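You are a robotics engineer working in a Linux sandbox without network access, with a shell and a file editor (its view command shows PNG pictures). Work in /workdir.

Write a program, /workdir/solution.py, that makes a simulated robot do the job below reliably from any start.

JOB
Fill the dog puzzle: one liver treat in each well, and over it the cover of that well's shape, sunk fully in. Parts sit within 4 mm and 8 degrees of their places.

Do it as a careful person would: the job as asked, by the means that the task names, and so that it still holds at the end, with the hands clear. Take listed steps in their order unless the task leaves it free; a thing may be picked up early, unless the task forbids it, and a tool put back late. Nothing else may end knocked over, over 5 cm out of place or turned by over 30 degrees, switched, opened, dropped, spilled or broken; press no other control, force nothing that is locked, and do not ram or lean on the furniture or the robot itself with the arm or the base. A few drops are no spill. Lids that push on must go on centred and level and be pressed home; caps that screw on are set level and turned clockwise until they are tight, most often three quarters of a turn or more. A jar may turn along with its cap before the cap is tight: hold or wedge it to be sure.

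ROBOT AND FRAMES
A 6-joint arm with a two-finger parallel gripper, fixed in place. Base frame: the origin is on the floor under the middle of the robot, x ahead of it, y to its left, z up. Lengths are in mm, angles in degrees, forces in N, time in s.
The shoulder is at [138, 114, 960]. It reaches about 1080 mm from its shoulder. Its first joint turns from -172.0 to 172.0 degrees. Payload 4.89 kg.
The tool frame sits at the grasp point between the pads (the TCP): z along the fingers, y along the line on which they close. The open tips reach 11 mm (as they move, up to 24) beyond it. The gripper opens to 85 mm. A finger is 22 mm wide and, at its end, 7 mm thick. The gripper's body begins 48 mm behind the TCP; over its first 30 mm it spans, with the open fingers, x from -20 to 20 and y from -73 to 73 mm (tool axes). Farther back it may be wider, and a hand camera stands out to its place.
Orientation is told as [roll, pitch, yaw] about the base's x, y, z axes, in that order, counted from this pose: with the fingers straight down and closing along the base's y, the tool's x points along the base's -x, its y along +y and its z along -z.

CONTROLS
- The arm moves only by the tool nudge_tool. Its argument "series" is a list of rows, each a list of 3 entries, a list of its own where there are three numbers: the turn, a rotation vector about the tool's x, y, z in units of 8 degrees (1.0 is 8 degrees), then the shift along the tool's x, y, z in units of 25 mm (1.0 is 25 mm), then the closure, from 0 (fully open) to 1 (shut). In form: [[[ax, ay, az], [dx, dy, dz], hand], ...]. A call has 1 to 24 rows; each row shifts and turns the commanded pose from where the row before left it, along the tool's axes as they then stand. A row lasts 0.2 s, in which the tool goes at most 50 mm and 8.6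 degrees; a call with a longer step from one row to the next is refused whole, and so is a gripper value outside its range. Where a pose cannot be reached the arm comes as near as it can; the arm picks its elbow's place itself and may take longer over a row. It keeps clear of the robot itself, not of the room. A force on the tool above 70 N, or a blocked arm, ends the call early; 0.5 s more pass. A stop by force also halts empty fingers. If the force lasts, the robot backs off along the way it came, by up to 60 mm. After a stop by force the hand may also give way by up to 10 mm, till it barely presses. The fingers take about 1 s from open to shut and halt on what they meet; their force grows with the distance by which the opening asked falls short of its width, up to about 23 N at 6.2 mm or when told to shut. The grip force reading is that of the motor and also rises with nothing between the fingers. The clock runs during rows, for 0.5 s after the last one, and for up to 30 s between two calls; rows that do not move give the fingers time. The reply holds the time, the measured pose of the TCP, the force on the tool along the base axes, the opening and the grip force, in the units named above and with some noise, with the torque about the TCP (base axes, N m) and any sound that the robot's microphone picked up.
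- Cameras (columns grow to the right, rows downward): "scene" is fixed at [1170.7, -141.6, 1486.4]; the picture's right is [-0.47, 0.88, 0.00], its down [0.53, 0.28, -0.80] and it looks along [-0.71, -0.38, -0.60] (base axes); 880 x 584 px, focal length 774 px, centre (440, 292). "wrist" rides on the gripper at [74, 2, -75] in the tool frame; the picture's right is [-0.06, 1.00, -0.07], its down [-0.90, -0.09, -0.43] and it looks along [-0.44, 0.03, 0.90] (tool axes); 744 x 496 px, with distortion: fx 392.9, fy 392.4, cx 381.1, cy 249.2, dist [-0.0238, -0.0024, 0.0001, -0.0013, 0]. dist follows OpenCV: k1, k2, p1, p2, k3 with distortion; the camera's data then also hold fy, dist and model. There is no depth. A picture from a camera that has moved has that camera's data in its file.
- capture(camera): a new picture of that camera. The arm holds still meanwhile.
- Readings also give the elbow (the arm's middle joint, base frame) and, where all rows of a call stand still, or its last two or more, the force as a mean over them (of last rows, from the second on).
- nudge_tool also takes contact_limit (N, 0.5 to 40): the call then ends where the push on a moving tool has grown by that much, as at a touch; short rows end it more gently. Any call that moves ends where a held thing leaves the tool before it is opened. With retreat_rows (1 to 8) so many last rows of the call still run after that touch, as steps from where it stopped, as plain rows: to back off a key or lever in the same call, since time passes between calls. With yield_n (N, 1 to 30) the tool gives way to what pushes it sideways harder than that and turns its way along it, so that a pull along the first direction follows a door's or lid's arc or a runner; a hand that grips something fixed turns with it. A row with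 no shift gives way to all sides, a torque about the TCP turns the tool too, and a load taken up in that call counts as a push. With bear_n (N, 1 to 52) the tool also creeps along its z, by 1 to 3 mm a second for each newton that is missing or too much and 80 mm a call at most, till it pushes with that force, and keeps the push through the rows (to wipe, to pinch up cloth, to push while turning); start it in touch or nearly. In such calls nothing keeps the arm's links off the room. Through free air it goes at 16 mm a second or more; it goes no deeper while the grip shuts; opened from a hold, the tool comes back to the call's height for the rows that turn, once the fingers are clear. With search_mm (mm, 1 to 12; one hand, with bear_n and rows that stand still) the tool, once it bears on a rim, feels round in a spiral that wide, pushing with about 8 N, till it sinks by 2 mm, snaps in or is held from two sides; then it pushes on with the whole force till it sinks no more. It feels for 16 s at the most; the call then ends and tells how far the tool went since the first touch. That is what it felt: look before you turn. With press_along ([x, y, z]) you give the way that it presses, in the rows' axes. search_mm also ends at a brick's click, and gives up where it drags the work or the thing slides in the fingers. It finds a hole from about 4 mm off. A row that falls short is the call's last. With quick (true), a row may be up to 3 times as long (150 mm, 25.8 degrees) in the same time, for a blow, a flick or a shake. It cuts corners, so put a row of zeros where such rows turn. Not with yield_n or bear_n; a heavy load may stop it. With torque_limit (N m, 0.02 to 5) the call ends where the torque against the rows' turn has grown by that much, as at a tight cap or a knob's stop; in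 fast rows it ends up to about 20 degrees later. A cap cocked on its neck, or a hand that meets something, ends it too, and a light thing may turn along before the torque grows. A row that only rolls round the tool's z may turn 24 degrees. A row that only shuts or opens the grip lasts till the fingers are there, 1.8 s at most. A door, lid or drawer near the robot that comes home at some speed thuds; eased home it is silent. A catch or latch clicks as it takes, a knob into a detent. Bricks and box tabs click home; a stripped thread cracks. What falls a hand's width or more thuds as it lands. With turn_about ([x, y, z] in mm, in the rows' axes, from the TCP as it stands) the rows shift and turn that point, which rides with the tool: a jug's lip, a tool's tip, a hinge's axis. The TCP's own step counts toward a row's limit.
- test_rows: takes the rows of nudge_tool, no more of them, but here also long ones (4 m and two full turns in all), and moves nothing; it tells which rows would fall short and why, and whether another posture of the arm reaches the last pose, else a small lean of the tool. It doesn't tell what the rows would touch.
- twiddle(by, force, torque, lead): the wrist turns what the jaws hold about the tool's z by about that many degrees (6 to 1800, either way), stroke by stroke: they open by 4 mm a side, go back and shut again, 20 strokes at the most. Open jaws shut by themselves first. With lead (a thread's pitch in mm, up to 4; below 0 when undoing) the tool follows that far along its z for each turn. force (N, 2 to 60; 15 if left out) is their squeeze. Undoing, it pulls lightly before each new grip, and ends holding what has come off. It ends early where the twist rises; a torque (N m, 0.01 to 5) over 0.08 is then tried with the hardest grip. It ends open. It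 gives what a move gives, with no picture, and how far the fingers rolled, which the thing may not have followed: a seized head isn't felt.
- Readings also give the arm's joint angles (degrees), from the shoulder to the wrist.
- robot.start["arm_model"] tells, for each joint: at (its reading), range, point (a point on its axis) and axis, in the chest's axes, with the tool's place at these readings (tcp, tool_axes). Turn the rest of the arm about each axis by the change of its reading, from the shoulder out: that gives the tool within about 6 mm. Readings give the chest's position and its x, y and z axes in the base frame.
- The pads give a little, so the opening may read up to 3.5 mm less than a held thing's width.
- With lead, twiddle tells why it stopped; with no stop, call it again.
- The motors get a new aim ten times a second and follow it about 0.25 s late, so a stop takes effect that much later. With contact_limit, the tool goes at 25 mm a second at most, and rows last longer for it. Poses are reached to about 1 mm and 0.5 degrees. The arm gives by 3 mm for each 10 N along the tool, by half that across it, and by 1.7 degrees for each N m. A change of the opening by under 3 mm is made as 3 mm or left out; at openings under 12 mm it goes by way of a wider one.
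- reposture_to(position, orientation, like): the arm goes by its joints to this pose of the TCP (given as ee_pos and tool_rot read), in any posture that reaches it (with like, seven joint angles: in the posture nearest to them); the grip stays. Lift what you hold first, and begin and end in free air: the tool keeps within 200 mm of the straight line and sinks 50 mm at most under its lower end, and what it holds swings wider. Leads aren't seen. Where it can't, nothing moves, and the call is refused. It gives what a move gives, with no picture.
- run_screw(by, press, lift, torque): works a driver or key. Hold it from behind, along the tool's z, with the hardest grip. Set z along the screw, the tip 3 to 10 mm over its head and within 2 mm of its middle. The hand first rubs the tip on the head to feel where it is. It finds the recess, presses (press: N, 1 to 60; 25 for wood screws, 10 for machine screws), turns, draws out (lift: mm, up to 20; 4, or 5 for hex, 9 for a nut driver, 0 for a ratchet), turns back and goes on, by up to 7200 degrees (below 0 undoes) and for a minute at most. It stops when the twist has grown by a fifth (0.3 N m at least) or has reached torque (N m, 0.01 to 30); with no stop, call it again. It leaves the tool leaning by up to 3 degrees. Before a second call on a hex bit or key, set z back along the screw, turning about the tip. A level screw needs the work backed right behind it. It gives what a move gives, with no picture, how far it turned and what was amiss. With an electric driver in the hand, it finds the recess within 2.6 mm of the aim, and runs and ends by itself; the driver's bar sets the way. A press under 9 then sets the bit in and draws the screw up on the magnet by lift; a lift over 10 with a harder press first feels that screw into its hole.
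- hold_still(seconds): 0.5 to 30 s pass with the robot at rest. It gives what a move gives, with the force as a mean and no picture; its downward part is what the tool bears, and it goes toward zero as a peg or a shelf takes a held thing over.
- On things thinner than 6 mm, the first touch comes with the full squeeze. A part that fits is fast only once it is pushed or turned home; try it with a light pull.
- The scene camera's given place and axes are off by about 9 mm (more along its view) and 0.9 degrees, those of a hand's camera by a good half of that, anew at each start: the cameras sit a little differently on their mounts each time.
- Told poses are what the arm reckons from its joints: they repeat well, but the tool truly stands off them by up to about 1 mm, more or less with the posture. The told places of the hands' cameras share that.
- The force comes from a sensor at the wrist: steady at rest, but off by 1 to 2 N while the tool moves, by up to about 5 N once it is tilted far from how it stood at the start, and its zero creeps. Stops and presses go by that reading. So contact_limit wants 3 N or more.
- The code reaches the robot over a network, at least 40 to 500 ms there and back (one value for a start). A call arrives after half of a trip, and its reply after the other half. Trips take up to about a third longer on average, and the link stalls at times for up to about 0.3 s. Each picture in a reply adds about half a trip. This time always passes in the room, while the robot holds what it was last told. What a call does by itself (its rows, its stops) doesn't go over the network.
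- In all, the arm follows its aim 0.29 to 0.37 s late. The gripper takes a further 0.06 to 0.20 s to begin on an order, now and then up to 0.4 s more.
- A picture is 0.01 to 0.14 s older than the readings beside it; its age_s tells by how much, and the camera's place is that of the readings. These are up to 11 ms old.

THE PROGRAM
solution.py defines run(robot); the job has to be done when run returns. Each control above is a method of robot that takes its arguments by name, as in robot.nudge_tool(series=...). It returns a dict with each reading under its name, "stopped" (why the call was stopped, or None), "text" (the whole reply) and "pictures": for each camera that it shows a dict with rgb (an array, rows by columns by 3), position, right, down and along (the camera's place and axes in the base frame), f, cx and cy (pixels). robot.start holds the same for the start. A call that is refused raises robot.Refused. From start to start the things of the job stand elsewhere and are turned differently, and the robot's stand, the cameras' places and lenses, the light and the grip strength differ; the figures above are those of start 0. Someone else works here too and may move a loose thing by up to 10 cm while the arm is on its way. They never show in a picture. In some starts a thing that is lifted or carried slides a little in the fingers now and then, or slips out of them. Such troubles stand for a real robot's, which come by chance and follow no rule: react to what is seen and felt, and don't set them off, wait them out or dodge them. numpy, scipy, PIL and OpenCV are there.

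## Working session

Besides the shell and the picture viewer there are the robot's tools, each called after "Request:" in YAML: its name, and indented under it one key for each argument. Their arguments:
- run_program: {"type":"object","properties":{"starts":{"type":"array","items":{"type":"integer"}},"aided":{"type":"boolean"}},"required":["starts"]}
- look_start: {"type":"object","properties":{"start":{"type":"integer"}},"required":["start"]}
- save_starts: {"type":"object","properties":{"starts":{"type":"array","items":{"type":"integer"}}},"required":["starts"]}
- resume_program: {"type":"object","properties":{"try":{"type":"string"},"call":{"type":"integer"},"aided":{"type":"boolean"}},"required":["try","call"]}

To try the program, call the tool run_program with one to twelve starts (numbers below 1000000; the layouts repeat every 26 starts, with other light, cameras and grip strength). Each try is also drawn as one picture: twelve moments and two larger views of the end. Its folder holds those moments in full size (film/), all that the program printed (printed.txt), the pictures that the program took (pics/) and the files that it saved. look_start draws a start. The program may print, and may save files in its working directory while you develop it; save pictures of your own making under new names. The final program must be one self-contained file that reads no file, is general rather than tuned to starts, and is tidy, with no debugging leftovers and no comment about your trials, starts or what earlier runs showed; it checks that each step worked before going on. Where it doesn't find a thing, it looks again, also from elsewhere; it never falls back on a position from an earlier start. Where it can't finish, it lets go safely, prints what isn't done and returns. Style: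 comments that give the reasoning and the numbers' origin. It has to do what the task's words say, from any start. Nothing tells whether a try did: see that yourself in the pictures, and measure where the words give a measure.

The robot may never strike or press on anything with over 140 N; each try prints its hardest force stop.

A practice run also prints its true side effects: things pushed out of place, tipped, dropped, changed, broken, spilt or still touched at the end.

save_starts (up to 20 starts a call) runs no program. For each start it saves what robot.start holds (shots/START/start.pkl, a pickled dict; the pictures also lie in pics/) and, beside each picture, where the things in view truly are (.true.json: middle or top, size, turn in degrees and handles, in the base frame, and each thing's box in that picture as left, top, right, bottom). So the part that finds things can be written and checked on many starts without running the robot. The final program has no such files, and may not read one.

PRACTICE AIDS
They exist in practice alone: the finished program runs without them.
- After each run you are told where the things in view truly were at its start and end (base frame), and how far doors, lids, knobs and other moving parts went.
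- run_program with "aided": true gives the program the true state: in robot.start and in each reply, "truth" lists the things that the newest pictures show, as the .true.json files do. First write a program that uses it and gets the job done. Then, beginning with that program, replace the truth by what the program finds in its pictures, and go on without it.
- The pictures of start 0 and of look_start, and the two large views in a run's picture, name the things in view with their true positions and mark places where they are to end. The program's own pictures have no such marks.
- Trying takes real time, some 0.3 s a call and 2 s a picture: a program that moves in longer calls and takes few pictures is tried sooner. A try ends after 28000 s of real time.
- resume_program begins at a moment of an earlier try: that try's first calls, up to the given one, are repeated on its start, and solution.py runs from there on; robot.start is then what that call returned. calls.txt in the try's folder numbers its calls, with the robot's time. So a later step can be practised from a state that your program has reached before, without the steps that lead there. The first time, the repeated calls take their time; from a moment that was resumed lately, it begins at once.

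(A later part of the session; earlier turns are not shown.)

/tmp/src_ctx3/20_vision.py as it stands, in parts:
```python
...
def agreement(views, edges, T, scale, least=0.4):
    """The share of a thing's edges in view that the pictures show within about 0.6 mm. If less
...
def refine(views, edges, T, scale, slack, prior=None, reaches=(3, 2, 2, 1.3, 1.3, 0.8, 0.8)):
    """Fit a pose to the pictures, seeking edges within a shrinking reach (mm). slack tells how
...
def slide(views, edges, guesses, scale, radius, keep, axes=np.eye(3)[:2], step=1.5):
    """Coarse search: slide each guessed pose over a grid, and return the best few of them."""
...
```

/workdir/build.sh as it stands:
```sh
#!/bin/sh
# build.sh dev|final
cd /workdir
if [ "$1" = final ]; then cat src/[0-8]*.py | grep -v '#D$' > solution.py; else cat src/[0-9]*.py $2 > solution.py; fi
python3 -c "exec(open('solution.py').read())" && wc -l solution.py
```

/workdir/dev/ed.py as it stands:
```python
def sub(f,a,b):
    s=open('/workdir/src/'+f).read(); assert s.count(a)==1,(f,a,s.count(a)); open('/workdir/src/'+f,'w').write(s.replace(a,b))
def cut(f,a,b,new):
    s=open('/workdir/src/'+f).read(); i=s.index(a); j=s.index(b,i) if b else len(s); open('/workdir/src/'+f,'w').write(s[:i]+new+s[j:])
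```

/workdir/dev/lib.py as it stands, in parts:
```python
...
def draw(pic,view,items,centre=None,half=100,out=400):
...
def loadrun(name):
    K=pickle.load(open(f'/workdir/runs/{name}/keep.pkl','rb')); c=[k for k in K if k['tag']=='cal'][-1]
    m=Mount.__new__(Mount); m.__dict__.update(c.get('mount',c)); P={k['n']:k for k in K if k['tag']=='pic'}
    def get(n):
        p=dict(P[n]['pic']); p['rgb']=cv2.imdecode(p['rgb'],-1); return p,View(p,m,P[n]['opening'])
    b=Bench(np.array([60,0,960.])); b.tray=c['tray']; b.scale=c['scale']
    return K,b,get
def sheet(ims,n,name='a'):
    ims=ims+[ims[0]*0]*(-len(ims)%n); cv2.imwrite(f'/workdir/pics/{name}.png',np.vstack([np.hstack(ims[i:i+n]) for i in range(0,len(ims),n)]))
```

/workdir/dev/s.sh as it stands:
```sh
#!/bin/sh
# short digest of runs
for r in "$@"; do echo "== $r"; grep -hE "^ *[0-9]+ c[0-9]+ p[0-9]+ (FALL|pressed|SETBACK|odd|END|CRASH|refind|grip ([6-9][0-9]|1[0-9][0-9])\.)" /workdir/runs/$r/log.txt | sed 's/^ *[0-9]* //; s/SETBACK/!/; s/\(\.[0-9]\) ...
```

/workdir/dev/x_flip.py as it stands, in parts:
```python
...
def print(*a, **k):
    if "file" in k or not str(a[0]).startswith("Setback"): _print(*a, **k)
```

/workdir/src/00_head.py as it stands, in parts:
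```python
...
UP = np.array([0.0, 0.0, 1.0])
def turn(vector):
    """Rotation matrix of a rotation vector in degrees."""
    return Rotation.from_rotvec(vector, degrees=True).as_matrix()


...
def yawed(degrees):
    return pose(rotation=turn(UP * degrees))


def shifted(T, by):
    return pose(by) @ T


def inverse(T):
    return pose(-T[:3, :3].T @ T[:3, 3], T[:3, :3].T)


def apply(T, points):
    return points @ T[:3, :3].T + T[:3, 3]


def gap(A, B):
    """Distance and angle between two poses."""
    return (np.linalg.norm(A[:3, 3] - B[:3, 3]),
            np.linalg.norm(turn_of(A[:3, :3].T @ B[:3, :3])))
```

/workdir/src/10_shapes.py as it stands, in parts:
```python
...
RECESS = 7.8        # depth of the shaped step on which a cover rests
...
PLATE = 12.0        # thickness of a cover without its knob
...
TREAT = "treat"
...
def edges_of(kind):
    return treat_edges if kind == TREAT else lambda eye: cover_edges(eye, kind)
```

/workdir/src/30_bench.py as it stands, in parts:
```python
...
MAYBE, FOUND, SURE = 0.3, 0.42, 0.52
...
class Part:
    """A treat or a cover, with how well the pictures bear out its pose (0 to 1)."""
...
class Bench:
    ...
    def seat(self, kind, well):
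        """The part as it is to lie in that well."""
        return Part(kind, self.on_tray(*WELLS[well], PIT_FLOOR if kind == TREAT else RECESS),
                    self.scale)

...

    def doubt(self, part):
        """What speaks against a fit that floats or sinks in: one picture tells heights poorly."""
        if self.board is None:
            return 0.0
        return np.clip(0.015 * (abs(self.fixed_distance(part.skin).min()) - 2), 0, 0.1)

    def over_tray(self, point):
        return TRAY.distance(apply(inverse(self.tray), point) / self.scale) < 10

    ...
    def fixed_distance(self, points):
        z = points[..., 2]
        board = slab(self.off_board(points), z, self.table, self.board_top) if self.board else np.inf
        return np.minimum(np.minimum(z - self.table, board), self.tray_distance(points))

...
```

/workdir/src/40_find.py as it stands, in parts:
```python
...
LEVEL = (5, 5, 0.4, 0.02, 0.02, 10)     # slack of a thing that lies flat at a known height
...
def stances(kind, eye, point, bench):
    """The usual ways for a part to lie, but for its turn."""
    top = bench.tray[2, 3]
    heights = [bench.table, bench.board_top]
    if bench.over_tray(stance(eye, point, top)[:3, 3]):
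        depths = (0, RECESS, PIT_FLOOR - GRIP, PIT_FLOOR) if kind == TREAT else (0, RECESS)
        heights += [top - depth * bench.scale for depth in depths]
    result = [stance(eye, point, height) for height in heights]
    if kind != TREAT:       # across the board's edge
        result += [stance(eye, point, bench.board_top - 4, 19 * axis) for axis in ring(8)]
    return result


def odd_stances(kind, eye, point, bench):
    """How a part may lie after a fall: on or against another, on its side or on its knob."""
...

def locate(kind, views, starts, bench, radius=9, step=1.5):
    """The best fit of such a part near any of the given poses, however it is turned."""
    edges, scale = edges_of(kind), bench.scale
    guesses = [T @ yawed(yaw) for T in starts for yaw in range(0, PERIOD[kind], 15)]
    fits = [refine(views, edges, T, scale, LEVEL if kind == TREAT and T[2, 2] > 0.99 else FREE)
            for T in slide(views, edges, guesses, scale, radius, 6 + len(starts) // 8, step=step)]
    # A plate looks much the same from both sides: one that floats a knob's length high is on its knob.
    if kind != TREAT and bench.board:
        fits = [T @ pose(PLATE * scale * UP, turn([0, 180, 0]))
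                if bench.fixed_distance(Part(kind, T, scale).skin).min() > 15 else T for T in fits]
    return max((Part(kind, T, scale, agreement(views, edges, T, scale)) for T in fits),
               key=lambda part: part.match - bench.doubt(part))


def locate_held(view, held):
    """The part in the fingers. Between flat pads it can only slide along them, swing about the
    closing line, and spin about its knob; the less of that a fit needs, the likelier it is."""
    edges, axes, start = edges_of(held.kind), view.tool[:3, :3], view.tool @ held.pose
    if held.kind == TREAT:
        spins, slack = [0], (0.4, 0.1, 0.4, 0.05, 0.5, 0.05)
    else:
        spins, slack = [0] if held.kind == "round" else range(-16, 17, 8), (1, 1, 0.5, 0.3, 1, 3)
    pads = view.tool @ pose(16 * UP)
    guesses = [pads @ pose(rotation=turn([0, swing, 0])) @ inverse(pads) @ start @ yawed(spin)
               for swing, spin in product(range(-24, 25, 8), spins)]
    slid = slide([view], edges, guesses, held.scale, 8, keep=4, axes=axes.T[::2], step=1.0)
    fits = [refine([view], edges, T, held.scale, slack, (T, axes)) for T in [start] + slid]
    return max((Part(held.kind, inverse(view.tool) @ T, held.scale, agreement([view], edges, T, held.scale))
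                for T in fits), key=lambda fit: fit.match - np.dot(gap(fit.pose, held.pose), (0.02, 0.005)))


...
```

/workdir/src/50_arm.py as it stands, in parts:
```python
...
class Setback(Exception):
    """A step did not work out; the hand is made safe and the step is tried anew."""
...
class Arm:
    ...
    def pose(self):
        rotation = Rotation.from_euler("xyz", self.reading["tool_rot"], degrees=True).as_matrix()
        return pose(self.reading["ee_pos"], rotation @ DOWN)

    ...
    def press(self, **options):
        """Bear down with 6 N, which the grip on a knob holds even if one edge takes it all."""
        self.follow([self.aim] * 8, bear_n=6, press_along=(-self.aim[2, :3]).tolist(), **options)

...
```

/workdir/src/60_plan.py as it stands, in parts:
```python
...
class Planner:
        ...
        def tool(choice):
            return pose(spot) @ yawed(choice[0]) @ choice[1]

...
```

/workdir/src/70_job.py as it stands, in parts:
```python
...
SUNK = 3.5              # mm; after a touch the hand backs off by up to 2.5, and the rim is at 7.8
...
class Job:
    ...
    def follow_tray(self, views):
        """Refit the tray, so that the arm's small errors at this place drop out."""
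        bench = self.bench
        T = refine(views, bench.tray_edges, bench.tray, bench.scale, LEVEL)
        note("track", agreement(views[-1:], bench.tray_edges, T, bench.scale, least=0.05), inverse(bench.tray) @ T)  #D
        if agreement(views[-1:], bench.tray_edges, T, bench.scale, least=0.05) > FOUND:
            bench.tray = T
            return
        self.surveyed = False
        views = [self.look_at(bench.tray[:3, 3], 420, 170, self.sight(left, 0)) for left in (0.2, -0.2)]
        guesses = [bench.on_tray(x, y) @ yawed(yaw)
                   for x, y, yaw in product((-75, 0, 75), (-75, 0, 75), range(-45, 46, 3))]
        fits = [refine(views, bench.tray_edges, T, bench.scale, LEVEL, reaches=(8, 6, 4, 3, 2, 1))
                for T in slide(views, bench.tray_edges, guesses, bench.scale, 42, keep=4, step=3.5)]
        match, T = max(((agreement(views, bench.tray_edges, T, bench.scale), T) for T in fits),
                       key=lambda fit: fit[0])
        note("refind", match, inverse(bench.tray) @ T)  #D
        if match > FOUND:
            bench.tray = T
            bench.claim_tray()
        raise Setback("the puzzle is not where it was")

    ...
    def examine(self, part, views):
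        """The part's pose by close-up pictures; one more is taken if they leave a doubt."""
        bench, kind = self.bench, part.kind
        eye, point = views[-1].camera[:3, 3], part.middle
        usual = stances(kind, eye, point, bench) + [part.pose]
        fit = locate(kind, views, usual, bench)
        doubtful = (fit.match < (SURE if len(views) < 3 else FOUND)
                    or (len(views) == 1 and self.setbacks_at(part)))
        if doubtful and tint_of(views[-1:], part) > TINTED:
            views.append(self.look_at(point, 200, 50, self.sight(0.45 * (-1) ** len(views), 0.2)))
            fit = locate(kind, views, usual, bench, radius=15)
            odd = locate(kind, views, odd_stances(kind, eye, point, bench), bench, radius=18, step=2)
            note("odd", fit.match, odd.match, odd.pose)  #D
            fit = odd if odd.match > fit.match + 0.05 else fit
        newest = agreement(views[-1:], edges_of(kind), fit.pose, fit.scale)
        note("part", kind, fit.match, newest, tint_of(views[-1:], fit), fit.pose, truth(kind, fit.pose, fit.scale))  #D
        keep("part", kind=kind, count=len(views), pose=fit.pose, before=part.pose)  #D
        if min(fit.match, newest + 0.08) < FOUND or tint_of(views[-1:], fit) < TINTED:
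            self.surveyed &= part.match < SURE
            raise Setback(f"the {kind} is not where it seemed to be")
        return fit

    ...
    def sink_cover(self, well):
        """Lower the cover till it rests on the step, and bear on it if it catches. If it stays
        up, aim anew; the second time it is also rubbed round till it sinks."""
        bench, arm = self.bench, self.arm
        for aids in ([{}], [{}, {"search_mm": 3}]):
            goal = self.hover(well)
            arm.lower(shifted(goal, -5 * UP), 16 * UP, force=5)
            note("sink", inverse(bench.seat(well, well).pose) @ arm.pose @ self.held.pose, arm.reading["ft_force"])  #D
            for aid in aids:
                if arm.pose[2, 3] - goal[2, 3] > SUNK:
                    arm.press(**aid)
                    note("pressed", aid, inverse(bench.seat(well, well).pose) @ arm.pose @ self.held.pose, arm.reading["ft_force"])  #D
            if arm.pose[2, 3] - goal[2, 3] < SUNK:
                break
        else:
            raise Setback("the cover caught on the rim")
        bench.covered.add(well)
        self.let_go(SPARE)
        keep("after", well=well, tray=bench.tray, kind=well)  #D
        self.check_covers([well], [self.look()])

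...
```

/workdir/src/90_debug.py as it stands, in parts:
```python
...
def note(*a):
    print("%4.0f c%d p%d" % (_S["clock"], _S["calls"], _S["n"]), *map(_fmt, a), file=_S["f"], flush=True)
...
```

```bash
cd /workdir && cat > dev/t_tr.py <<'E'
exec(open('/workdir/dev/lib.py').read())
K,b,get=loadrun('019_start26'); b.covered={'house','heart','bone','hexagon'}
ims=[]
for n in (79,103):
    p,v=get(n); print(n,agreement([v],b.tray_edges,b.tray,b.scale,least=0.05)); ims.append(draw(p,v,[(b.tray_edges,b.tray,b.scale)]))
sheet(ims,2)
E
python3 dev/t_tr.py; grep " track " runs/019*/log.txt | awk '{print $(NF-5)}' | sort -n | head -12 | xargs; sed -n '/^def agreement/,/^def calibrate/p' src/20_vision.py; sed -n '/^def refine/,/^def agreement/p' src/20_vision.py | head -50
```

```text
79 0.6478900193263355
103 0.5900032740285529
0.34 0.38 0.38 0.53 0.54 0.58 0.61 0.62 0.65 0.67 0.68 0.69
def agreement(views, edges, T, scale, least=0.4):
    """The share of a thing's edges in view that the pictures show within about 0.6 mm. If less
    than the least share of them is in view, the rest counts as missing."""
    found = shown = total = 0
    for view in views:
        _, uv, normals = view.outline(edges, T, scale)
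        width = max(1.0, 0.6 * view.focal[0] / view.range_to(T[:3, 3]))
        offset, clear = view.nearest_edges(uv, normals, 1.5 * width)
        usable = view.shows(uv)
        found += np.sum(usable * clear * np.exp(-0.5 * (offset / width) ** 2))
        shown, total = shown + usable.sum(), total + len(uv)
    return found / max(shown, least * total, 1)


def refine(views, edges, T, scale, slack, prior=None, reaches=(3, 2, 2, 1.3, 1.3, 0.8, 0.8)):
    """Fit a pose to the pictures, seeking edges within a shrinking reach (mm). slack tells how
    far (mm, degrees) it may stray from the prior pose, along and about the axes given with it."""
    prior, axes = prior or (T, np.eye(3))
    stiff = np.kron(np.eye(2), axes.T) / np.array(slack, float)[:, None]
    for reach in reaches:
        away = np.r_[T[:3, 3] - prior[:3, 3], turn_of(T[:3, :3] @ prior[:3, :3].T)]
        pieces = [(stiff, -stiff @ away)]
        for view in views:
            pixels = max(2.0, reach * view.focal[0] / view.range_to(T[:3, 3]))
            rows, offset = edge_equations(view, edges, T, scale, pixels)
            pieces.append((rows[:, :6], offset))
        step = np.linalg.lstsq(*join(pieces), rcond=None)[0]
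        T = pose(T[:3, 3] + step[:3], turn(step[3:]) @ T[:3, :3])
    return T


def slide(views, edges, guesses, scale, radius, keep, axes=np.eye(3)[:2], step=1.5):
    """Coarse search: slide each guessed pose over a grid, and return the best few of them."""
    line = np.arange(-radius, radius + 0.1, step)
    shifts = np.stack(np.meshgrid(line, line), -1).reshape(-1, 2) @ axes
    middle = guesses[0][:3, 3]
    totals = np.zeros((len(guesses), len(shifts)))
    for view in views:
        maps = view.edge_maps(int(np.clip(step * view.focal[0] / view.range_to(middle), 1, 5)))
        for total, T in zip(totals, guesses):
            points, uv, normals = view.outline(edges, T, scale)
            centre = points.mean(0)
            moves = np.rint(view.project(centre + shifts) - view.project(centre)).astype(int)
            uv = np.rint(uv).astype(int)
            u = np.clip(uv[:, :1] + moves[:, 0], 0, view.size[0] - 1)
            v = np.clip(uv[:, 1:] + moves[:, 1], 0, view.size[1] - 1)
            direction = np.rint(np.arctan2(normals[:, 1:], normals[:, :1]) / np.pi * BINS)
            total += maps[direction.astype(int) % BINS, v, u].mean(0)
    order = np.argsort(-totals.max(1))[:keep]
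    return [shifted(guesses[i], shifts[totals[i].argmax()]) for i in order]


def level_grid(middle, half, cell):
    """Points of a level square, as an array like a picture."""
    line = np.arange(-half, half + cell, cell)
    x, y = np.meshgrid(line, line)
    return np.dstack([x, y, 0 * x]) + middle


def peaks(score, count, apart):
    """Indices of the highest local maxima."""
    top = (score == cv2.dilate(score, np.ones((2 * apart + 1,) * 2, np.uint8))) & (score > 0)
    return sorted(zip(*np.nonzero(top)), key=lambda i: -score[i])[:count]


def spot_tray(view, middle, half, count):
    """Rough (match, pose, scale) guesses of the tray: the picture is laid flat on the level of
    its top, and searched for a light slab with six darker wells."""
    cell = 3.0
    grid = level_grid(middle, half, cell)
    uv = view.project(grid)

    def detail(image):
        return cv2.GaussianBlur(image, (0, 0), 0.8) - cv2.GaussianBlur(image, (0, 0), 6)

    # The tanh keeps black pits, bright covers and glare from outweighing the faint well walls.
    flat = np.tanh(detail(sample(view.colour, uv)[..., 0]) / 0.1) * view.shows(uv)
    patch = level_grid(np.zeros(3), 150, cell)
    best, which, trials = np.zeros(flat.shape, np.float32), np.zeros(flat.shape, int), []
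    for scale in (0.93, 1.0, 1.07):
        model = sum(-1.0 * (RIM[name].distance(patch / scale - [x, y, 0]) < 0)
                    - (PIT.distance(patch / scale - [x, y, 0]) < 0) * 0.5
                    for name, (x, y) in WELLS.items())
        model = np.tanh(detail(model) / 0.3) * (TRAY.distance(patch / scale) < 0)
        model = (model / abs(model).sum()).astype(np.float32)
        for yaw in range(0, 360, 5):
            spin = cv2.getRotationMatrix2D(((len(patch) - 1) / 2,) * 2, -yaw, 1)
            score = cv2.filter2D(flat, -1, cv2.warpAffine(model, spin, model.shape),
                                 borderType=cv2.BORDER_CONSTANT)
            which[score > best] = len(trials)
            best = np.maximum(best, score)
            trials.append((yaw, scale))
    return [(best[i], pose(grid[i]) @ yawed(trials[which[i]][0]), trials[which[i]][1])
            for i in peaks(best, count, 30)]


def align_mount(views, T, scale):
    """First guess at the camera's shift on its mount: that shift turns with the hand, and so makes
    the tray seem to lie somewhere else in each view. Returns the tray's pose."""
    mount, pieces = views[0].mount, [(0.1 * np.eye(6), np.zeros(6))]
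    for view in views:
        seems = slide([view], tray_edges, [T], scale, radius=36, keep=1, step=2.0)[0]
        sight = unit(T[:3, 3] - view.camera[:3, 3])
        across = np.eye(3) - np.outer(sight, sight)
        pieces.append((np.hstack([across, -across @ view.camera[:3, :3]]),
                       across @ (seems[:3, 3] - T[:3, 3])))
    step = np.linalg.lstsq(*join(pieces), rcond=None)[0]
    mount.true = mount.true @ pose(step[3:])
    return shifted(T, step[:3])


def calibrate(views, T, scale, reaches):
def refine(views, edges, T, scale, slack, prior=None, reaches=(3, 2, 2, 1.3, 1.3, 0.8, 0.8)):
    """Fit a pose to the pictures, seeking edges within a shrinking reach (mm). slack tells how
    far (mm, degrees) it may stray from the prior pose, along and about the axes given with it."""
    prior, axes = prior or (T, np.eye(3))
    stiff = np.kron(np.eye(2), axes.T) / np.array(slack, float)[:, None]
    for reach in reaches:
        away = np.r_[T[:3, 3] - prior[:3, 3], turn_of(T[:3, :3] @ prior[:3, :3].T)]
        pieces = [(stiff, -stiff @ away)]
        for view in views:
            pixels = max(2.0, reach * view.focal[0] / view.range_to(T[:3, 3]))
            rows, offset = edge_equations(view, edges, T, scale, pixels)
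            pieces.append((rows[:, :6], offset))
        step = np.linalg.lstsq(*join(pieces), rcond=None)[0]
        T = pose(T[:3, 3] + step[:3], turn(step[3:]) @ T[:3, :3])
    return T


def slide(views, edges, guesses, scale, radius, keep, axes=np.eye(3)[:2], step=1.5):
    """Coarse search: slide each guessed pose over a grid, and return the best few of them."""
    line = np.arange(-radius, radius + 0.1, step)
    shifts = np.stack(np.meshgrid(line, line), -1).reshape(-1, 2) @ axes
    middle = guesses[0][:3, 3]
    totals = np.zeros((len(guesses), len(shifts)))
    for view in views:
        maps = view.edge_maps(int(np.clip(step * view.focal[0] / view.range_to(middle), 1, 5)))
        for total, T in zip(totals, guesses):
            points, uv, normals = view.outline(edges, T, scale)
            centre = points.mean(0)
            moves = np.rint(view.project(centre + shifts) - view.project(centre)).astype(int)
            uv = np.rint(uv).astype(int)
            u = np.clip(uv[:, :1] + moves[:, 0], 0, view.size[0] - 1)
            v = np.clip(uv[:, 1:] + moves[:, 1], 0, view.size[1] - 1)
            direction = np.rint(np.arctan2(normals[:, 1:], normals[:, :1]) / np.pi * BINS)
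            total += maps[direction.astype(int) % BINS, v, u].mean(0)
    order = np.argsort(-totals.max(1))[:keep]
    return [shifted(guesses[i], shifts[totals[i].argmax()]) for i in order]


def level_grid(middle, half, cell):
    """Points of a level square, as an array like a picture."""
    line = np.arange(-half, half + cell, cell)
    x, y = np.meshgrid(line, line)
    return np.dstack([x, y, 0 * x]) + middle


def peaks(score, count, apart):
    """Indices of the highest local maxima."""
    top = (score == cv2.dilate(score, np.ones((2 * apart + 1,) * 2, np.uint8))) & (score > 0)
    return sorted(zip(*np.nonzero(top)), key=lambda i: -score[i])[:count]
```

View /workdir/pics/a.png

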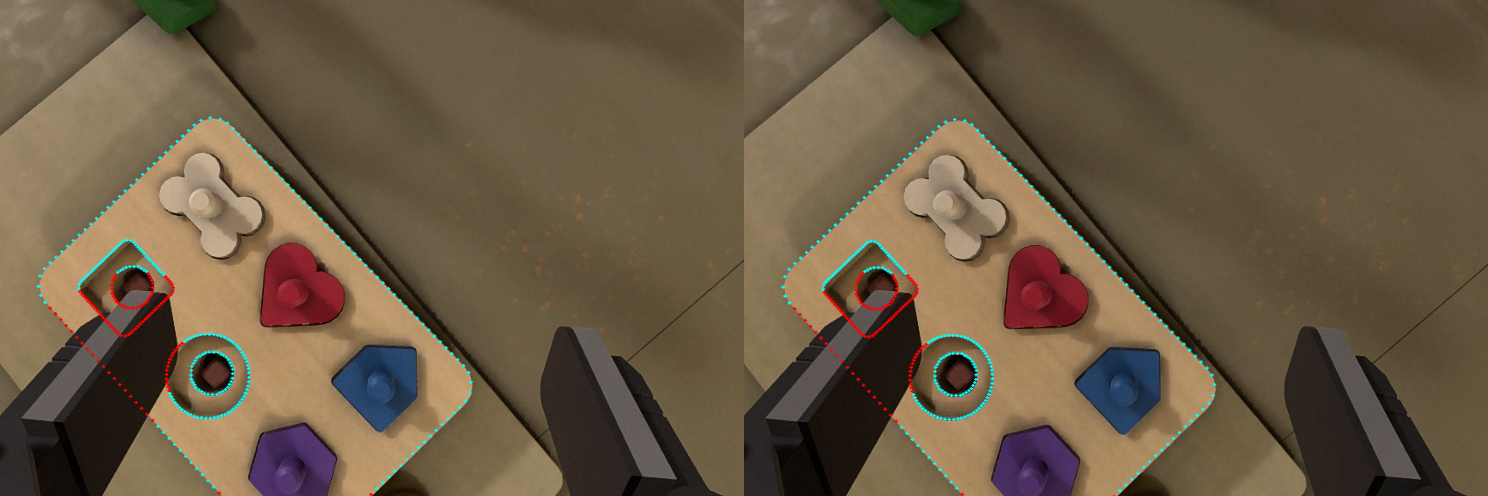

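```bash
cd /workdir && python3 - <<'E'
exec(open('dev/ed.py').read())
sub('70_job.py','''        note("track", agreement(views[-1:], bench.tray_edges, T, bench.scale, least=0.05), inverse(bench.tray) @ T)  #D
        if agreement(views[-1:], bench.tray_edges, T, bench.scale, least=0.05) > FOUND:
''','''        newest = refine(views[-1:], bench.tray_edges, T, bench.scale, LEVEL)
        note("track", agreement(views[-1:], bench.tray_edges, newest, bench.scale, least=0.05), inverse(bench.tray) @ T, gap(T, newest))  #D
        if (agreement(views[-1:], bench.tray_edges, newest, bench.scale, least=0.05) > FOUND
                and gap(T, newest)[0] < 3):
''')
sub('40_find.py','''    # A plate looks much the same from both sides: one that floats a knob's length high is on its knob.
    if kind != TREAT and bench.board:
        fits = [T @ pose(PLATE * scale * UP, turn([0, 180, 0]))
                if bench.fixed_distance(Part(kind, T, scale).skin).min() > 15 else T for T in fits]
''','''    if kind != TREAT:
        fits = [righted(kind, T, bench) if abs(T[2, 2]) > 0.9 else T for T in fits]
''')
sub('40_find.py','''def locate(kind,''','''def righted(kind, T, bench):
    """A nearly level cover looks much the same from both sides. Its knob is taken to point up,
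    unless the plate then floats by about the knob's length."""
    down, up = sorted([T, T @ pose(PLATE * bench.scale * UP, turn([0, 180, 0]))], key=lambda T: T[2, 2])
    floats = bench.board and bench.fixed_distance(Part(kind, up, bench.scale).skin).min() > 15
    return down if floats else up


def locate(kind,''')
cut('30_bench.py','    def doubt(self, part):','    def over_tray','''    def credit(self, part):
        """A fit's match, less something if it floats or sinks in (a picture tells heights poorly)
        and if it lies upside down (without the faint edges of the knob, any cover fits better)."""
        clearance = self.fixed_distance(part.skin).min() if self.board else 0
        return (part.match - np.clip(0.015 * (abs(clearance) - 2), 0, 0.1 if clearance > 0 else 0.2)
                - 0.1 * (part.pose[2, 2] < -0.3))

''')
sub('40_find.py','''    return max((Part(kind, T, scale, agreement(views, edges, T, scale)) for T in fits),
               key=lambda part: part.match - bench.doubt(part))''','''    return max((Part(kind, T, scale, agreement(views, edges, T, scale)) for T in fits), key=bench.credit)''')
sub('70_job.py','fit = odd if odd.match > fit.match + 0.05 else fit','fit = odd if bench.credit(odd) > bench.credit(fit) + 0.04 else fit')
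sub('70_job.py','''            odd = locate(kind, views, odd_stances(kind, eye, point, bench), bench, radius=18, step=2)
            note("odd", fit.match, odd.match, odd.pose)  #D
            fit = odd if bench.credit(odd) > bench.credit(fit) + 0.04 else fit
''','''            odd = locate(kind, views, odd_stances(kind, eye, point, bench), bench, radius=18, step=2)
            note("odd", fit.match, odd.match, odd.pose)  #D
            fit = odd if bench.credit(odd) > bench.credit(fit) + 0.04 else fit
''')
E
grep -n doubt src/*.py
cat > dev/t_held2.py <<'E'
exec(open('/workdir/dev/lib.py').read())
import itertools
D=[]
for r in sys.argv[1:]:
    K,b,get=loadrun(r); P={k['n']:k for k in K if k['tag']=='pic'}
    for k in K:
        if k['tag']=='held' and k['kind']!=TREAT:
            tr=[t for t in P[k['n']]['truth'] if t['name']==k['kind']+' cover']
            if tr: D.append((r,k['n'],get(k['n'])[1],Part(k['kind'],k['before'],b.scale),tr[0]))
def err(view,part,t):
    T=view.tool@part.pose; mid=apply(T,np.array([0,{"heart":-1.9,"house":3.45}.get(part.kind,0),15])*part.scale); return t['centre']-mid
def lh(view,held,slack,pen):
    edges, axes, start = edges_of(held.kind), view.tool[:3, :3], view.tool @ held.pose
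    spins=[0] if held.kind == "round" else range(-16, 17, 8)
    pads = view.tool @ pose(16 * UP)
    guesses = [pads @ pose(rotation=turn([0, swing, 0])) @ inverse(pads) @ start @ yawed(spin) for swing, spin in product(range(-24, 25, 8), spins)]
    slid = slide([view], edges, guesses, held.scale, 8, keep=4, axes=axes.T[::2], step=1.0)
    fits = [refine([view], edges, T, held.scale, slack, (T, axes)) for T in [shifted(start,-d*UP) for d in (0,2,4,6,8)] + slid]
    F=[Part(held.kind, inverse(view.tool) @ T, held.scale, agreement([view], edges, T, held.scale)) for T in fits]
    def key(fit,pen):
        d=axes@(fit.middle-held.middle)
        return fit.match-pen[0]*np.hypot(*d[:2])-pen[1]*max(0,-d[2])-pen[0]*max(0,d[2])-0.005*gap(fit.pose,held.pose)[1]
    return [max(F,key=lambda f:key(f,p)) for p in pen]
R={'old':[err(v,locate_held(v,h),t) for r,n,v,h,t in D]}
pens=[(0.02,0.02),(0.02,0.005),(0.01,0.0)]
for slack in [(1,1,0.5,0.3,1,3),(1,1,2,0.3,1,3)]:
    out=[[err(v,f,t) for f in lh(v,h,slack,pens)] for r,n,v,h,t in D]
    for i,p in enumerate(pens): R[slack[2],p]=[o[i] for o in out]
for k,e in R.items():
    e=np.array(e); print(k,'z mean/sd',e[:,2].mean().round(2),e[:,2].std().round(2),'xy',np.hypot(*e[:,:2].T).mean().round(2),[(D[i][0][-2:],D[i][1],float(e[i,2].round(1))) for i in np.argsort(-abs(e[:,2]))[:5]])
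E
time python3 dev/t_held2.py 019_start36 019_start31 019_start37 019_start26 019_start38
```

```text
src/70_job.py:166:        """The part's pose by close-up pictures; one more is taken if they leave a doubt."""
src/70_job.py:171:        doubtful = (fit.match < (SURE if len(views) < 3 else FOUND)
src/70_job.py:173:        if doubtful and tint_of(views[-1:], part) > TINTED:
src/70_job.py:373:        """See that these covers are sunk in; where in doubt, by two close looks from the sides."""
old z mean/sd -0.5 1.12 xy 0.73 [('36', 70, -3.9), ('36', 112, -2.5), ('31', 72, -2.5), ('38', 55, -2.1), ('31', 65, -2.0)]
(0.5, (0.02, 0.02)) z mean/sd -0.41 1.03 xy 0.72 [('36', 112, -2.5), ('31', 72, -2.5), ('38', 55, -2.1), ('31', 65, -2.0), ('31', 85, -2.0)]
(0.5, (0.02, 0.005)) z mean/sd -0.31 1.07 xy 0.74 [('36', 112, -2.5), ('31', 72, -2.5), ('38', 55, -2.1), ('31', 65, -2.0), ('38', 70, -2.0)]
(0.5, (0.01, 0.0)) z mean/sd -0.18 1.1 xy 0.76 [('36', 112, -2.5), ('31', 72, -2.5), ('38', 55, -2.1), ('31', 65, -2.0), ('38', 70, -2.0)]
(2, (0.02, 0.02)) z mean/sd -0.22 0.99 xy 0.72 [('31', 65, -2.4), ('38', 55, -2.0), ('31', 72, -1.9), ('37', 82, 1.8), ('31', 66, -1.7)]
(2, (0.02, 0.005)) z mean/sd -0.15 1.01 xy 0.73 [('31', 65, -2.4), ('38', 55, -2.0), ('31', 72, -1.9), ('37', 82, 1.8), ('31', 66, -1.7)]
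(2, (0.01, 0.0)) z mean/sd -0.11 1.03 xy 0.74 [('31', 65, -2.4), ('38', 55, -2.0), ('31', 72, -1.9), ('26', 114, 1.8), ('37', 82, 1.8)]
real	0m15.334s
user	0m14.667s
sys	0m0.652s
```

```bash
cd /workdir && python3 - <<'E'
exec(open('dev/ed.py').read())
sub('40_find.py','(1, 1, 0.5, 0.3, 1, 3)','(1, 1, 2, 0.3, 1, 3)')
sub('40_find.py','''    fits = [refine([view], edges, T, held.scale, slack, (T, axes)) for T in [start] + slid]
''','''    sagged = [shifted(start, -sag * UP) for sag in ((0,) if held.kind == TREAT else range(0, 9, 2))]
    fits = [refine([view], edges, T, held.scale, slack, (T, axes)) for T in sagged + slid]
''')
sub('40_find.py','(0.02, 0.005))','(0.015, 0.005))')
cut('70_job.py','''            for aid in aids:
''','''        else:
            raise Setback("the cover caught''','''            # One that has slid in the fingers is home early; then only its sinking tells.
            sunk = max(goal[2, 3] + SUNK, arm.pose[2, 3] - 0.7 * RECESS)
            for aid in aids:
                if arm.pose[2, 3] > sunk:
                    arm.press(**aid)
                    note("pressed", aid, inverse(bench.seat(well, well).pose) @ arm.pose @ self.held.pose, arm.reading["ft_force"])  #D
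            if arm.pose[2, 3] < sunk:
                break
''')
E
f() { sed 's/^ *[0-9]* c[0-9]* //; s/SETBACK/!/; s/\(\.[0-9]\)0\([] ]\)/\1\2/g; s/; the commanded pose is now the measured one//' | cut -c1-125; }; grep -B2 "SETBACK" runs/019_start37/log.txt | grep -v survey | f; grep -h " out " -A1 runs/019*/log.txt | f; ./build.sh dev
```

```text
p51 odd 0.29 0.32 <116.8 -827.2 770.8 y14.1 t31.5>
p51 part treat 0.29 0.13 0.69 <115.3 -825.9 762.4 y-1.7 t0.0> TRUE [253.7 202.9 17.1] dy-13 t0
p51 ! the treat is not where it seemed to be 23.20
--
p85 check round 2 0.64 <0.5 -0.1 0.6 y-14.8 t0.6> TRUE [-0.4 0.2 -0.1] dy0 t0
p86 part square 0.08 0.08 0.0 <645.4 -657.6 771.1 y-0.8 t15.8> TRUE [-59.3 -21.2 3.5] dy1 t0
p86 ! the square is not where it seemed to be 23.50
p88 odd 0.34 0.39 <159.9 -807.3 789.1 y147.6 t67.3>
p88 part square 0.34 0.37 0.92 <141.8 -801.4 759.9 y-4.6 t18.5> TRUE [441.7 130.1 14.9] dy5 t0
p88 ! the square is not where it seemed to be 23.50
p110 out 30.07 <665.7 -690.5 874.9 y-72.3 t42.4>
p111 part square 0.59 0.73 0.98 <695.5 -724.1 769.8 y97.0 t24.7> TRUE [-1.2 -0.2 0.6] dy-0 t26
--
p116 out 40.76 <824.3 -536.1 856.2 y-33.7 t43.2>
p117 part square 0.52 0.66 0.97 <862.5 -562.1 758.8 y56.4 t21.6> TRUE [-0.9 1.0 -0.1] dy-0 t22
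--
p133 out 36.23 <841.1 -299.7 855.6 y-76.3 t11.0>
p134 part heart 0.43 0.34 0.97 <829.2 -289.1 772.3 y48.2 t50.4> TRUE [-0.1 1.4 0.7] dy-1 t129
--
p156 out 35.77 <841.2 -300.0 855.3 y-77.3 t11.2>
p157 part heart 0.46 0.36 0.98 <829.2 -289.2 773.1 y48.4 t50.3> TRUE [-0.1 1.5 -0.0] dy-1 t129
--
p53 out 67.68 <696.3 -671.4 851.2 y144.5 t30.0>
p54 part treat 0.5 0.66 0.45 <721.6 -688.7 762.5 y41.1 t0.0> TRUE [-0.6 -0.3 0.1] dy1 t0
1814 solution.py
```

Request:
run_program:
  starts: [36,28,30,33,34,35]
  aided: true

```text
start 36: the program ran to its end; ended at 592 s after 314 calls; force stops 0; side effects: none; picture: runs/020_start36/film.png
truly, at the start (base frame, mm): dog puzzle middle [589.0, -512.0, 779.0], turned 177.0 degrees; liver treat middle [847.0, -333.0, 759.0], turned 133.0 degrees; liver treat middle [630.0, -380.0, 771.0], turned 180.0 degrees; liver treat middle [611.0, -408.0, 771.0], turned 79.0 degrees; liver treat middle [558.0, -387.0, 771.0], turned -2.0 degrees; liver treat middle [508.0, -357.0, 759.0], turned 169.0 degrees; liver treat middle [477.0, -406.0, 771.0], turned -106.0 degrees; bone cover middle [383.0, -445.0, 777.0], turned 170.0 degrees; heart cover middle [826.0, -457.0, 777.0], turned 103.0 degrees; house cover middle [416.0, -606.0, 777.0], turned -176.0 degrees; square cover middle [866.0, -564.0, 772.0], turned 146.0 degrees; round cover middle [431.0, -511.0, 777.0], turned -98.0 degrees; hexagon cover middle [710.0, -313.0, 772.0], turned 91.0 degrees; treat board middle [599.0, -492.0, 757.0], turned -166.0 degrees
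truly, at the end (base frame, mm): dog puzzle middle [590.0, -513.0, 779.0], turned 178.0 degrees; bone cover middle [659.0, -551.0, 801.0], turned 177.0 degrees; heart cover middle [588.0, -547.0, 801.0], turned 178.0 degrees; house cover middle [516.0, -548.0, 801.0], turned 176.0 degrees; square cover middle [663.0, -481.0, 801.0], turned 177.0 degrees; round cover middle [591.0, -478.0, 801.0], turned -85.0 degrees; hexagon cover middle [519.0, -475.0, 801.0], turned 57.0 degrees; treat board middle [599.0, -492.0, 757.0], turned -166.0 degrees
truly, parts that move: wire bail turns from 0 (shut) to 115 (open) degrees: 0 at the start, 0 to 0 on the way, 0 at the end
Setback: the well can't be reached with this grip.
Setback: the well can't be reached with this grip.
Done: each well holds a treat and is closed by its cover.

start 28: the program ran to its end; ended at 490 s after 270 calls; force stops 0; side effects: none; picture: runs/020_start28/film.png
truly, at the start (base frame, mm): dog puzzle middle [564.0, -558.0, 782.0], turned -179.0 degrees; liver treat middle [632.0, -402.0, 774.0], turned 27.0 degrees; liver treat middle [775.0, -528.0, 774.0], turned -24.0 degrees; liver treat middle [445.0, -437.0, 774.0], turned -48.0 degrees; liver treat middle [502.0, -421.0, 774.0], turned 4.0 degrees; liver treat middle [551.0, -454.0, 774.0], turned 44.0 degrees; liver treat middle [586.0, -403.0, 774.0], turned -23.0 degrees; bone cover middle [269.0, -475.0, 774.0], turned 43.0 degrees; heart cover middle [817.0, -455.0, 768.0], turned -47.0 degrees; house cover middle [398.0, -691.0, 780.0], turned -151.0 degrees; square cover middle [841.0, -590.0, 768.0], turned -102.0 degrees; round cover middle [300.0, -612.0, 774.0], turned -39.0 degrees; hexagon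 cover middle [704.0, -316.0, 768.0], turned -26.0 degrees; orange half middle [123.0, -594.0, 781.0], turned -27.0 degrees; orange half middle [159.0, -652.0, 781.0], turned -27.0 degrees; orange half middle [91.0, -654.0, 781.0], turned -27.0 degrees
truly, at the end (base frame, mm): dog puzzle middle [564.0, -559.0, 782.0], turned -179.0 degrees; bone cover middle [634.0, -592.0, 804.0], turned 1.0 degrees; heart cover middle [565.0, -592.0, 804.0], turned -178.0 degrees; house cover middle [494.0, -598.0, 804.0], turned -178.0 degrees; square cover middle [633.0, -522.0, 804.0], turned -88.0 degrees; round cover middle [563.0, -524.0, 804.0], turned -9.0 degrees; hexagon cover middle [492.0, -525.0, 804.0], turned -59.0 degrees; orange half middle [123.0, -594.0, 781.0], turned -27.0 degrees; orange half middle [159.0, -652.0, 781.0], turned -27.0 degrees; orange half middle [91.0, -654.0, 781.0], turned -27.0 degrees; fruit plate middle [124.0, -633.0, 765.0], turned -27.0 degrees; cup of rice middle [-42.0, -724.0, 780.0], turned -80.0 degrees; juice glass middle [214.0, -967.0, 808.0], turned 150.0 degrees; walnut middle [-183.0, -705.0, 776.0], turned 155.0 degrees
truly, parts that move: wire bail turns from 0 (shut) to 115 (open) degrees: 0 at the start, 0 to 0 on the way, 0 at the end
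Setback: the fingers missed the heart.
Done: each well holds a treat and is closed by its cover.

start 30: the program ran to its end; ended at 522 s after 269 calls; force stops 0; side effects: none; picture: runs/020_start30/film.png
truly, at the start (base frame, mm): dog puzzle middle [401.0, -790.0, 790.0], turned 176.0 degrees; liver treat middle [628.0, -794.0, 781.0], turned -54.0 degrees; liver treat middle [480.0, -626.0, 781.0], turned -10.0 degrees; liver treat middle [461.0, -674.0, 781.0], turned 89.0 degrees; liver treat middle [324.0, -609.0, 781.0], turned -65.0 degrees; liver treat middle [269.0, -573.0, 769.0], turned 169.0 degrees; liver treat middle [416.0, -623.0, 781.0], turned -15.0 degrees; bone cover middle [207.0, -585.0, 788.0], turned 18.0 degrees; heart cover middle [212.0, -702.0, 788.0], turned 35.0 degrees; house cover middle [167.0, -795.0, 788.0], turned 165.0 degrees; square cover middle [625.0, -733.0, 788.0], turned -86.0 degrees; round cover middle [620.0, -866.0, 788.0], turned -149.0 degrees; hexagon cover middle [608.0, -586.0, 776.0], turned 26.0 degrees; orange half middle [-10.0, -689.0, 788.0], turned -141.0 degrees; orange half middle [33.0, -743.0, 788.0], turned -141.0 degrees; fruit plate middle [-4.0, -729.0, 771.0], turned -141.0 degrees
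truly, at the end (base frame, mm): dog puzzle middle [401.0, -790.0, 790.0], turned 176.0 degrees; bone cover middle [479.0, -835.0, 815.0], turned -4.0 degrees; heart cover middle [399.0, -827.0, 815.0], turned 176.0 degrees; house cover middle [319.0, -828.0, 815.0], turned 176.0 degrees; square cover middle [484.0, -756.0, 815.0], turned -94.0 degrees; round cover middle [404.0, -751.0, 815.0], turned -160.0 degrees; hexagon cover middle [324.0, -745.0, 815.0], turned -4.0 degrees; orange half middle [-10.0, -689.0, 788.0], turned -141.0 degrees; orange half middle [33.0, -743.0, 788.0], turned -141.0 degrees; fruit plate middle [-4.0, -729.0, 771.0], turned -141.0 degrees; orange half middle [-35.0, -754.0, 788.0], turned -141.0 degrees; cup of rice middle [-179.0, -755.0, 786.0], turned -58.0 degrees; walnut middle [-320.0, -629.0, 783.0], turned 148.0 degrees; walnut middle [-322.0, -670.0, 783.0], turned 28.0 degrees; nut bowl middle [-333.0, -649.0, 781.0], turned -62.0 degrees; walnut middle [-357.0, -648.0, 783.0], turned -92.0 degrees
truly, parts that move: wire bail turns from 0 (shut) to 115 (open) degrees: 0 at the start, 0 to 0 on the way, 0 at the end
Setback: the square is not where it seemed to be.
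Done: each well holds a treat and is closed by its cover.

start 33: the program ran to its end; ended at 492 s after 270 calls; force stops 0; side effects: none; picture: runs/020_start33/film.png
truly, at the start (base frame, mm): dog puzzle middle [565.0, -552.0, 788.0], turned -174.0 degrees; liver treat middle [805.0, -513.0, 780.0], turned 95.0 degrees; liver treat middle [434.0, -461.0, 780.0], turned 22.0 degrees; liver treat middle [553.0, -419.0, 780.0], turned -97.0 degrees; liver treat middle [494.0, -396.0, 767.0], turned 176.0 degrees; liver treat middle [386.0, -606.0, 780.0], turned -95.0 degrees; liver treat middle [334.0, -574.0, 780.0], turned 160.0 degrees; bone cover middle [368.0, -405.0, 782.0], turned 150.0 degrees; heart cover middle [796.0, -434.0, 786.0], turned 20.0 degrees; house cover middle [478.0, -713.0, 774.0], turned -118.0 degrees; square cover middle [782.0, -655.0, 786.0], turned -74.0 degrees; round cover middle [396.0, -537.0, 786.0], turned -158.0 degrees; hexagon cover middle [766.0, -346.0, 774.0], turned 85.0 degrees; cup of rice middle [6.0, -666.0, 785.0], turned -60.0 degrees; orange half middle [129.0, -582.0, 786.0], turned -61.0 degrees; orange half middle [186.0, -550.0, 786.0], turned -61.0 degrees
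truly, at the end (base frame, mm): dog puzzle middle [565.0, -552.0, 788.0], turned -174.0 degrees; bone cover middle [642.0, -581.0, 811.0], turned -173.0 degrees; heart cover middle [569.0, -586.0, 811.0], turned -173.0 degrees; house cover middle [498.0, -599.0, 811.0], turned -174.0 degrees; square cover middle [634.0, -509.0, 811.0], turned -84.0 degrees; round cover middle [562.0, -517.0, 811.0], turned -137.0 degrees; hexagon cover middle [489.0, -524.0, 811.0], turned 66.0 degrees; cup of rice middle [6.0, -666.0, 785.0], turned -60.0 degrees; orange half middle [129.0, -582.0, 786.0], turned -61.0 degrees; orange half middle [186.0, -550.0, 786.0], turned -61.0 degrees; walnut middle [-169.0, -598.0, 782.0], turned 164.0 degrees; fruit plate middle [167.0, -583.0, 770.0], turned -61.0 degrees; walnut middle [-159.0, -636.0, 782.0], turned 44.0 degrees; orange half middle [185.0, -616.0, 786.0], turned -61.0 degrees; nut bowl middle [-175.0, -620.0, 780.0], turned -46.0 degrees; walnut middle [-198.0, -626.0, 782.0], turned -76.0 degrees
Setback: stopped in row 8: the held thing left the tool.
Done: each well holds a treat and is closed by its cover.

start 34: the program ran to its end; ended at 474 s after 263 calls; force stops 0; side effects: none; picture: runs/020_start34/film.png
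truly, at the start (base frame, mm): dog puzzle middle [455.0, -706.0, 791.0], turned 168.0 degrees; liver treat middle [639.0, -539.0, 770.0], turned -30.0 degrees; liver treat middle [442.0, -510.0, 770.0], turned -134.0 degrees; liver treat middle [440.0, -574.0, 782.0], turned 81.0 degrees; liver treat middle [395.0, -507.0, 770.0], turned -158.0 degrees; liver treat middle [349.0, -497.0, 770.0], turned 152.0 degrees; liver treat middle [555.0, -529.0, 770.0], turned -91.0 degrees; bone cover middle [288.0, -556.0, 790.0], turned 165.0 degrees; heart cover middle [709.0, -695.0, 790.0], turned -5.0 degrees; house cover middle [225.0, -738.0, 790.0], turned 79.0 degrees; square cover middle [659.0, -751.0, 790.0], turned -142.0 degrees; round cover middle [265.0, -614.0, 790.0], turned 86.0 degrees; hexagon cover middle [722.0, -591.0, 790.0], turned -175.0 degrees; orange half middle [110.0, -626.0, 788.0], turned -92.0 degrees
truly, at the end (base frame, mm): dog puzzle middle [455.0, -706.0, 791.0], turned 168.0 degrees; bone cover middle [523.0, -761.0, 816.0], turned 168.0 degrees; heart cover middle [447.0, -742.0, 816.0], turned 168.0 degrees; house cover middle [370.0, -731.0, 816.0], turned 168.0 degrees; square cover middle [539.0, -685.0, 816.0], turned -103.0 degrees; round cover middle [463.0, -668.0, 816.0], turned 103.0 degrees; hexagon cover middle [386.0, -651.0, 816.0], turned 167.0 degrees; orange half middle [110.0, -626.0, 788.0], turned -92.0 degrees
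truly, parts that move: wire bail turns from 0 (shut) to 115 (open) degrees: 0 at the start, 0 to 0 on the way, 0 at the end
Setback: the fingers missed the house.
Done: each well holds a treat and is closed by its cover.

start 35: the program ran to its end; ended at 510 s after 278 calls; force stops 0; side effects: none; picture: runs/020_start35/film.png
truly, at the start (base frame, mm): dog puzzle middle [602.0, -616.0, 796.0], turned 174.0 degrees; liver treat middle [811.0, -537.0, 788.0], turned -180.0 degrees; liver treat middle [852.0, -639.0, 788.0], turned 71.0 degrees; liver treat middle [344.0, -582.0, 776.0], turned -46.0 degrees; liver treat middle [339.0, -629.0, 776.0], turned 120.0 degrees; liver treat middle [386.0, -637.0, 788.0], turned 169.0 degrees; liver treat middle [516.0, -467.0, 788.0], turned -142.0 degrees; bone cover middle [425.0, -417.0, 782.0], turned 154.0 degrees; heart cover middle [893.0, -527.0, 782.0], turned -53.0 degrees; house cover middle [418.0, -698.0, 795.0], turned -125.0 degrees; square cover middle [441.0, -572.0, 795.0], turned -141.0 degrees; round cover middle [844.0, -705.0, 795.0], turned 141.0 degrees; hexagon cover middle [732.0, -422.0, 782.0], turned -151.0 degrees
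truly, at the end (base frame, mm): dog puzzle middle [606.0, -619.0, 796.0], turned 174.0 degrees; bone cover middle [672.0, -662.0, 818.0], turned 175.0 degrees; heart cover middle [602.0, -653.0, 818.0], turned 173.0 degrees; house cover middle [531.0, -649.0, 818.0], turned 173.0 degrees; square cover middle [680.0, -592.0, 818.0], turned -96.0 degrees; round cover middle [610.0, -585.0, 818.0], turned 143.0 degrees; hexagon cover middle [539.0, -576.0, 818.0], turned 174.0 degrees
Setback: the cover caught on the rim.
Done: each well holds a treat and is closed by its cover.
```

```bash
cd /workdir && for r in runs/019_* runs/020_*; do dev/s.sh $(basename $r) | grep -E "^(==|drops|sinks)" | xargs; done;  f() { sed 's/^ *[0-9]* c[0-9]* //; s/SETBACK/!/; s/\(\.[0-9]\)0\([] ]\)/\1\2/g; s/; the commanded pose is now the measured one//' | cut -c1-150; }; grep -B18 -A1 "caught on" runs/020_start35/log.txt | f; grep -B4 "STOP.*left" runs/020_start33/log.txt | f
```

```text
== 019_start26 drops 10.9:dy-1,t0 13.1:dy-10,t90 10.0:dy0,t0 11.4:dy-1,t0 13.1:dy1,t0 10.7:dy-9,t90 sinks -0.0 0.5 0.4 -0.8 -0.0 -0.8
== 019_start27 drops 10.5:dy-1,t0 11.3:dy0,t0 11.0:dy0,t0 10.7:dy1,t0 9.7:dy-1,t90 10.5:dy9,t90 sinks 1.2 0.5 0.7 -0.6 0.3 0.0
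== 019_start31 drops 10.6:dy0,t0 11.4:dy-21,t0 10.8:dy-9,t0 11.0:dy4,t0 10.6:dy1,t0 sinks 0.4 1.2 1.0 0.9 -0.9 -0.9
== 019_start36 drops 11.0:dy-4,t0 15.3:dy0,t19 9.8:dy-4,t0 10.6:dy-1,t0 10.1:dy-1,t0 10.4:dy-1,t0 sinks 5.8 6.9 10.7 0.2 0.5 5.0 2.3 0.8
== 019_start37 drops 10.5:dy3,t0 10.2:dy1,t0 17.9:dy1,t0 16.5:dy-4,t0 9.8:dy-0,t0 14.6:dy14,t0 sinks 0.6 0.5 0.7 6.3 -0.2 0.7
== 019_start38 drops 10.6:dy0,t0 9.4:dy0,t0 10.2:dy5,t90 11.9:dy0,t0 10.6:dy-1,t0 17.6:dy-9,t0 sinks 0.2 0.4 -0.2 0.3 -1.0 0.0
== 020_start28 drops 10.1:dy6,t0 16.5:dy-1,t0 9.7:dy0,t0 9.6:dy3,t0 10.5:dy3,t0 9.1:dy0,t0 sinks 3.3 0.8 0.0 -0.6 0.4 0.4
== 020_start30 drops 10.2:dy-8,t0 11.7:dy-0,t0 11.8:dy6,t0 13.8:dy1,t0 10.0:dy-1,t0 10.4:dy20,t0 sinks -0.7 -1.6 0.2 0.4 0.4 -1.2
== 020_start33 drops 10.5:dy-1,t0 10.1:dy-5,t0 9.4:dy-1,t0 9.7:dy-10,t0 10.1:dy-0,t0 18.5:dy-5,t143 sinks -0.5 0.5 -0.1 -0.1 -0.2 -0.1
== 020_start34 drops 10.3:dy-1,t0 11.0:dy-1,t0 10.2:dy-6,t90 9.4:dy-3,t0 10.5:dy2,t0 10.6:dy-7,t0 sinks -0.9 0.3 0.2 -0.6 -0.7 0.2
== 020_start35 drops 11.6:dy-4,t0 10.2:dy-9,t0 10.0:dy0,t0 10.2:dy8,t0 15.4:dy-1,t0 10.7:dy-11,t0 sinks -0.5 0.7 0.1 -0.2 9.0 11.7 -0.3 -0.1
== 020_start36 drops 12.0:dy-1,t0 13.2:dy-5,t0 9.7:dy0,t0 8.8:dy8,t0 9.9:dy7,t0 9.8:dy10,t0 sinks 6.4 7.1 6.3 4.9 -0.3 0.6 -0.2 0.6
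p71 deliver round 12.65 <600.1 -576.8 844.0 y-35.3 t41.9>
p72 held 0.59 [-0.27 0.57 1.57] [-0.0 0.61 -0.02] TRUE [-3.0 1.0 -4.6] dy0 t39 41.53 14.40
p72 track 0.91 <0.2 -0.1 -0.3 y0.0 t0.0> [0.03 0.0]
p72 pit round 2.26 TRUE [-0.2 -0.8 -0.2] dy-1 t0
p73 held 0.53 [-0.39 0.15 0.48] [0.0 -0.16 0.11] TRUE [0.0 -1.2 -4.0] dy0 t3 0.38 14.40
p73 track 0.91 <0.2 0.1 -0.1 y-0.0 t0.0> [0.2 0.02]
p73 sink <0.8 0.1 9.0 y179.9 t0.2> [-4.1 -1.2 -0.4]
p73 pressed {} <1.0 0.5 8.3 y179.8 t0.2> [-6.2 0.9 5.7]
p73 deliver round 12.45 <599.6 -575.8 845.6 y-35.2 t41.5>
p74 held 0.6 [0.4 -0.11 1.13] [-0.0 2.27 -0.02] TRUE [-3.1 1.7 -5.4] dy0 t35 39.34 14.40
p74 track 0.92 <-0.2 -0.1 0.2 y0.0 t0.0> [0.02 0.0]
p74 pit round 2.25 TRUE [-0.2 -0.7 -0.3] dy-1 t0
p75 held 0.57 [0.21 0.15 -0.34] [-0.0 -0.78 -0.17] TRUE [0.5 -0.4 -6.7] dy0 t7 1.25 14.40
p75 track 0.92 <0.1 0.1 0.0 y-0.1 t0.0> [0.18 0.05]
p75 sink <0.0 0.5 11.7 y-179.7 t0.0> [-4.3 -0.6 0.1]
p75 pressed {} <0.4 0.4 11.0 y-179.7 t0.3> [-6.1 -1.7 5.9]
p75 STOP stopped in row 8: the held thing left the tool [593.7 -574.5 854.4] 0.00
p75 pressed {'search_mm': 3} <5.9 -1.0 8.2 y-178.6 t0.1> [-2.7 0.0 0.7]
p75 ! the cover caught on the rim 0.00
p81 track 0.84 <-0.9 0.4 0.0 y0.3 t0.0> [2.99 0.69]
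p45 at [0.58 -0.38 0.11] [0.1 -0.01 0.05]
p45 shut 2.76 0.0 [-0.1 0.8 0.1]
p45 shut -0.74 8.5 [-0.1 0.1 0.2]
p45 deliver square 0.28 <634.2 -508.5 821.1 y96.0 t0.0>
p45 STOP stopped in row 8: the held thing left the tool [615.2 -566.3 901.9] 11.90
```

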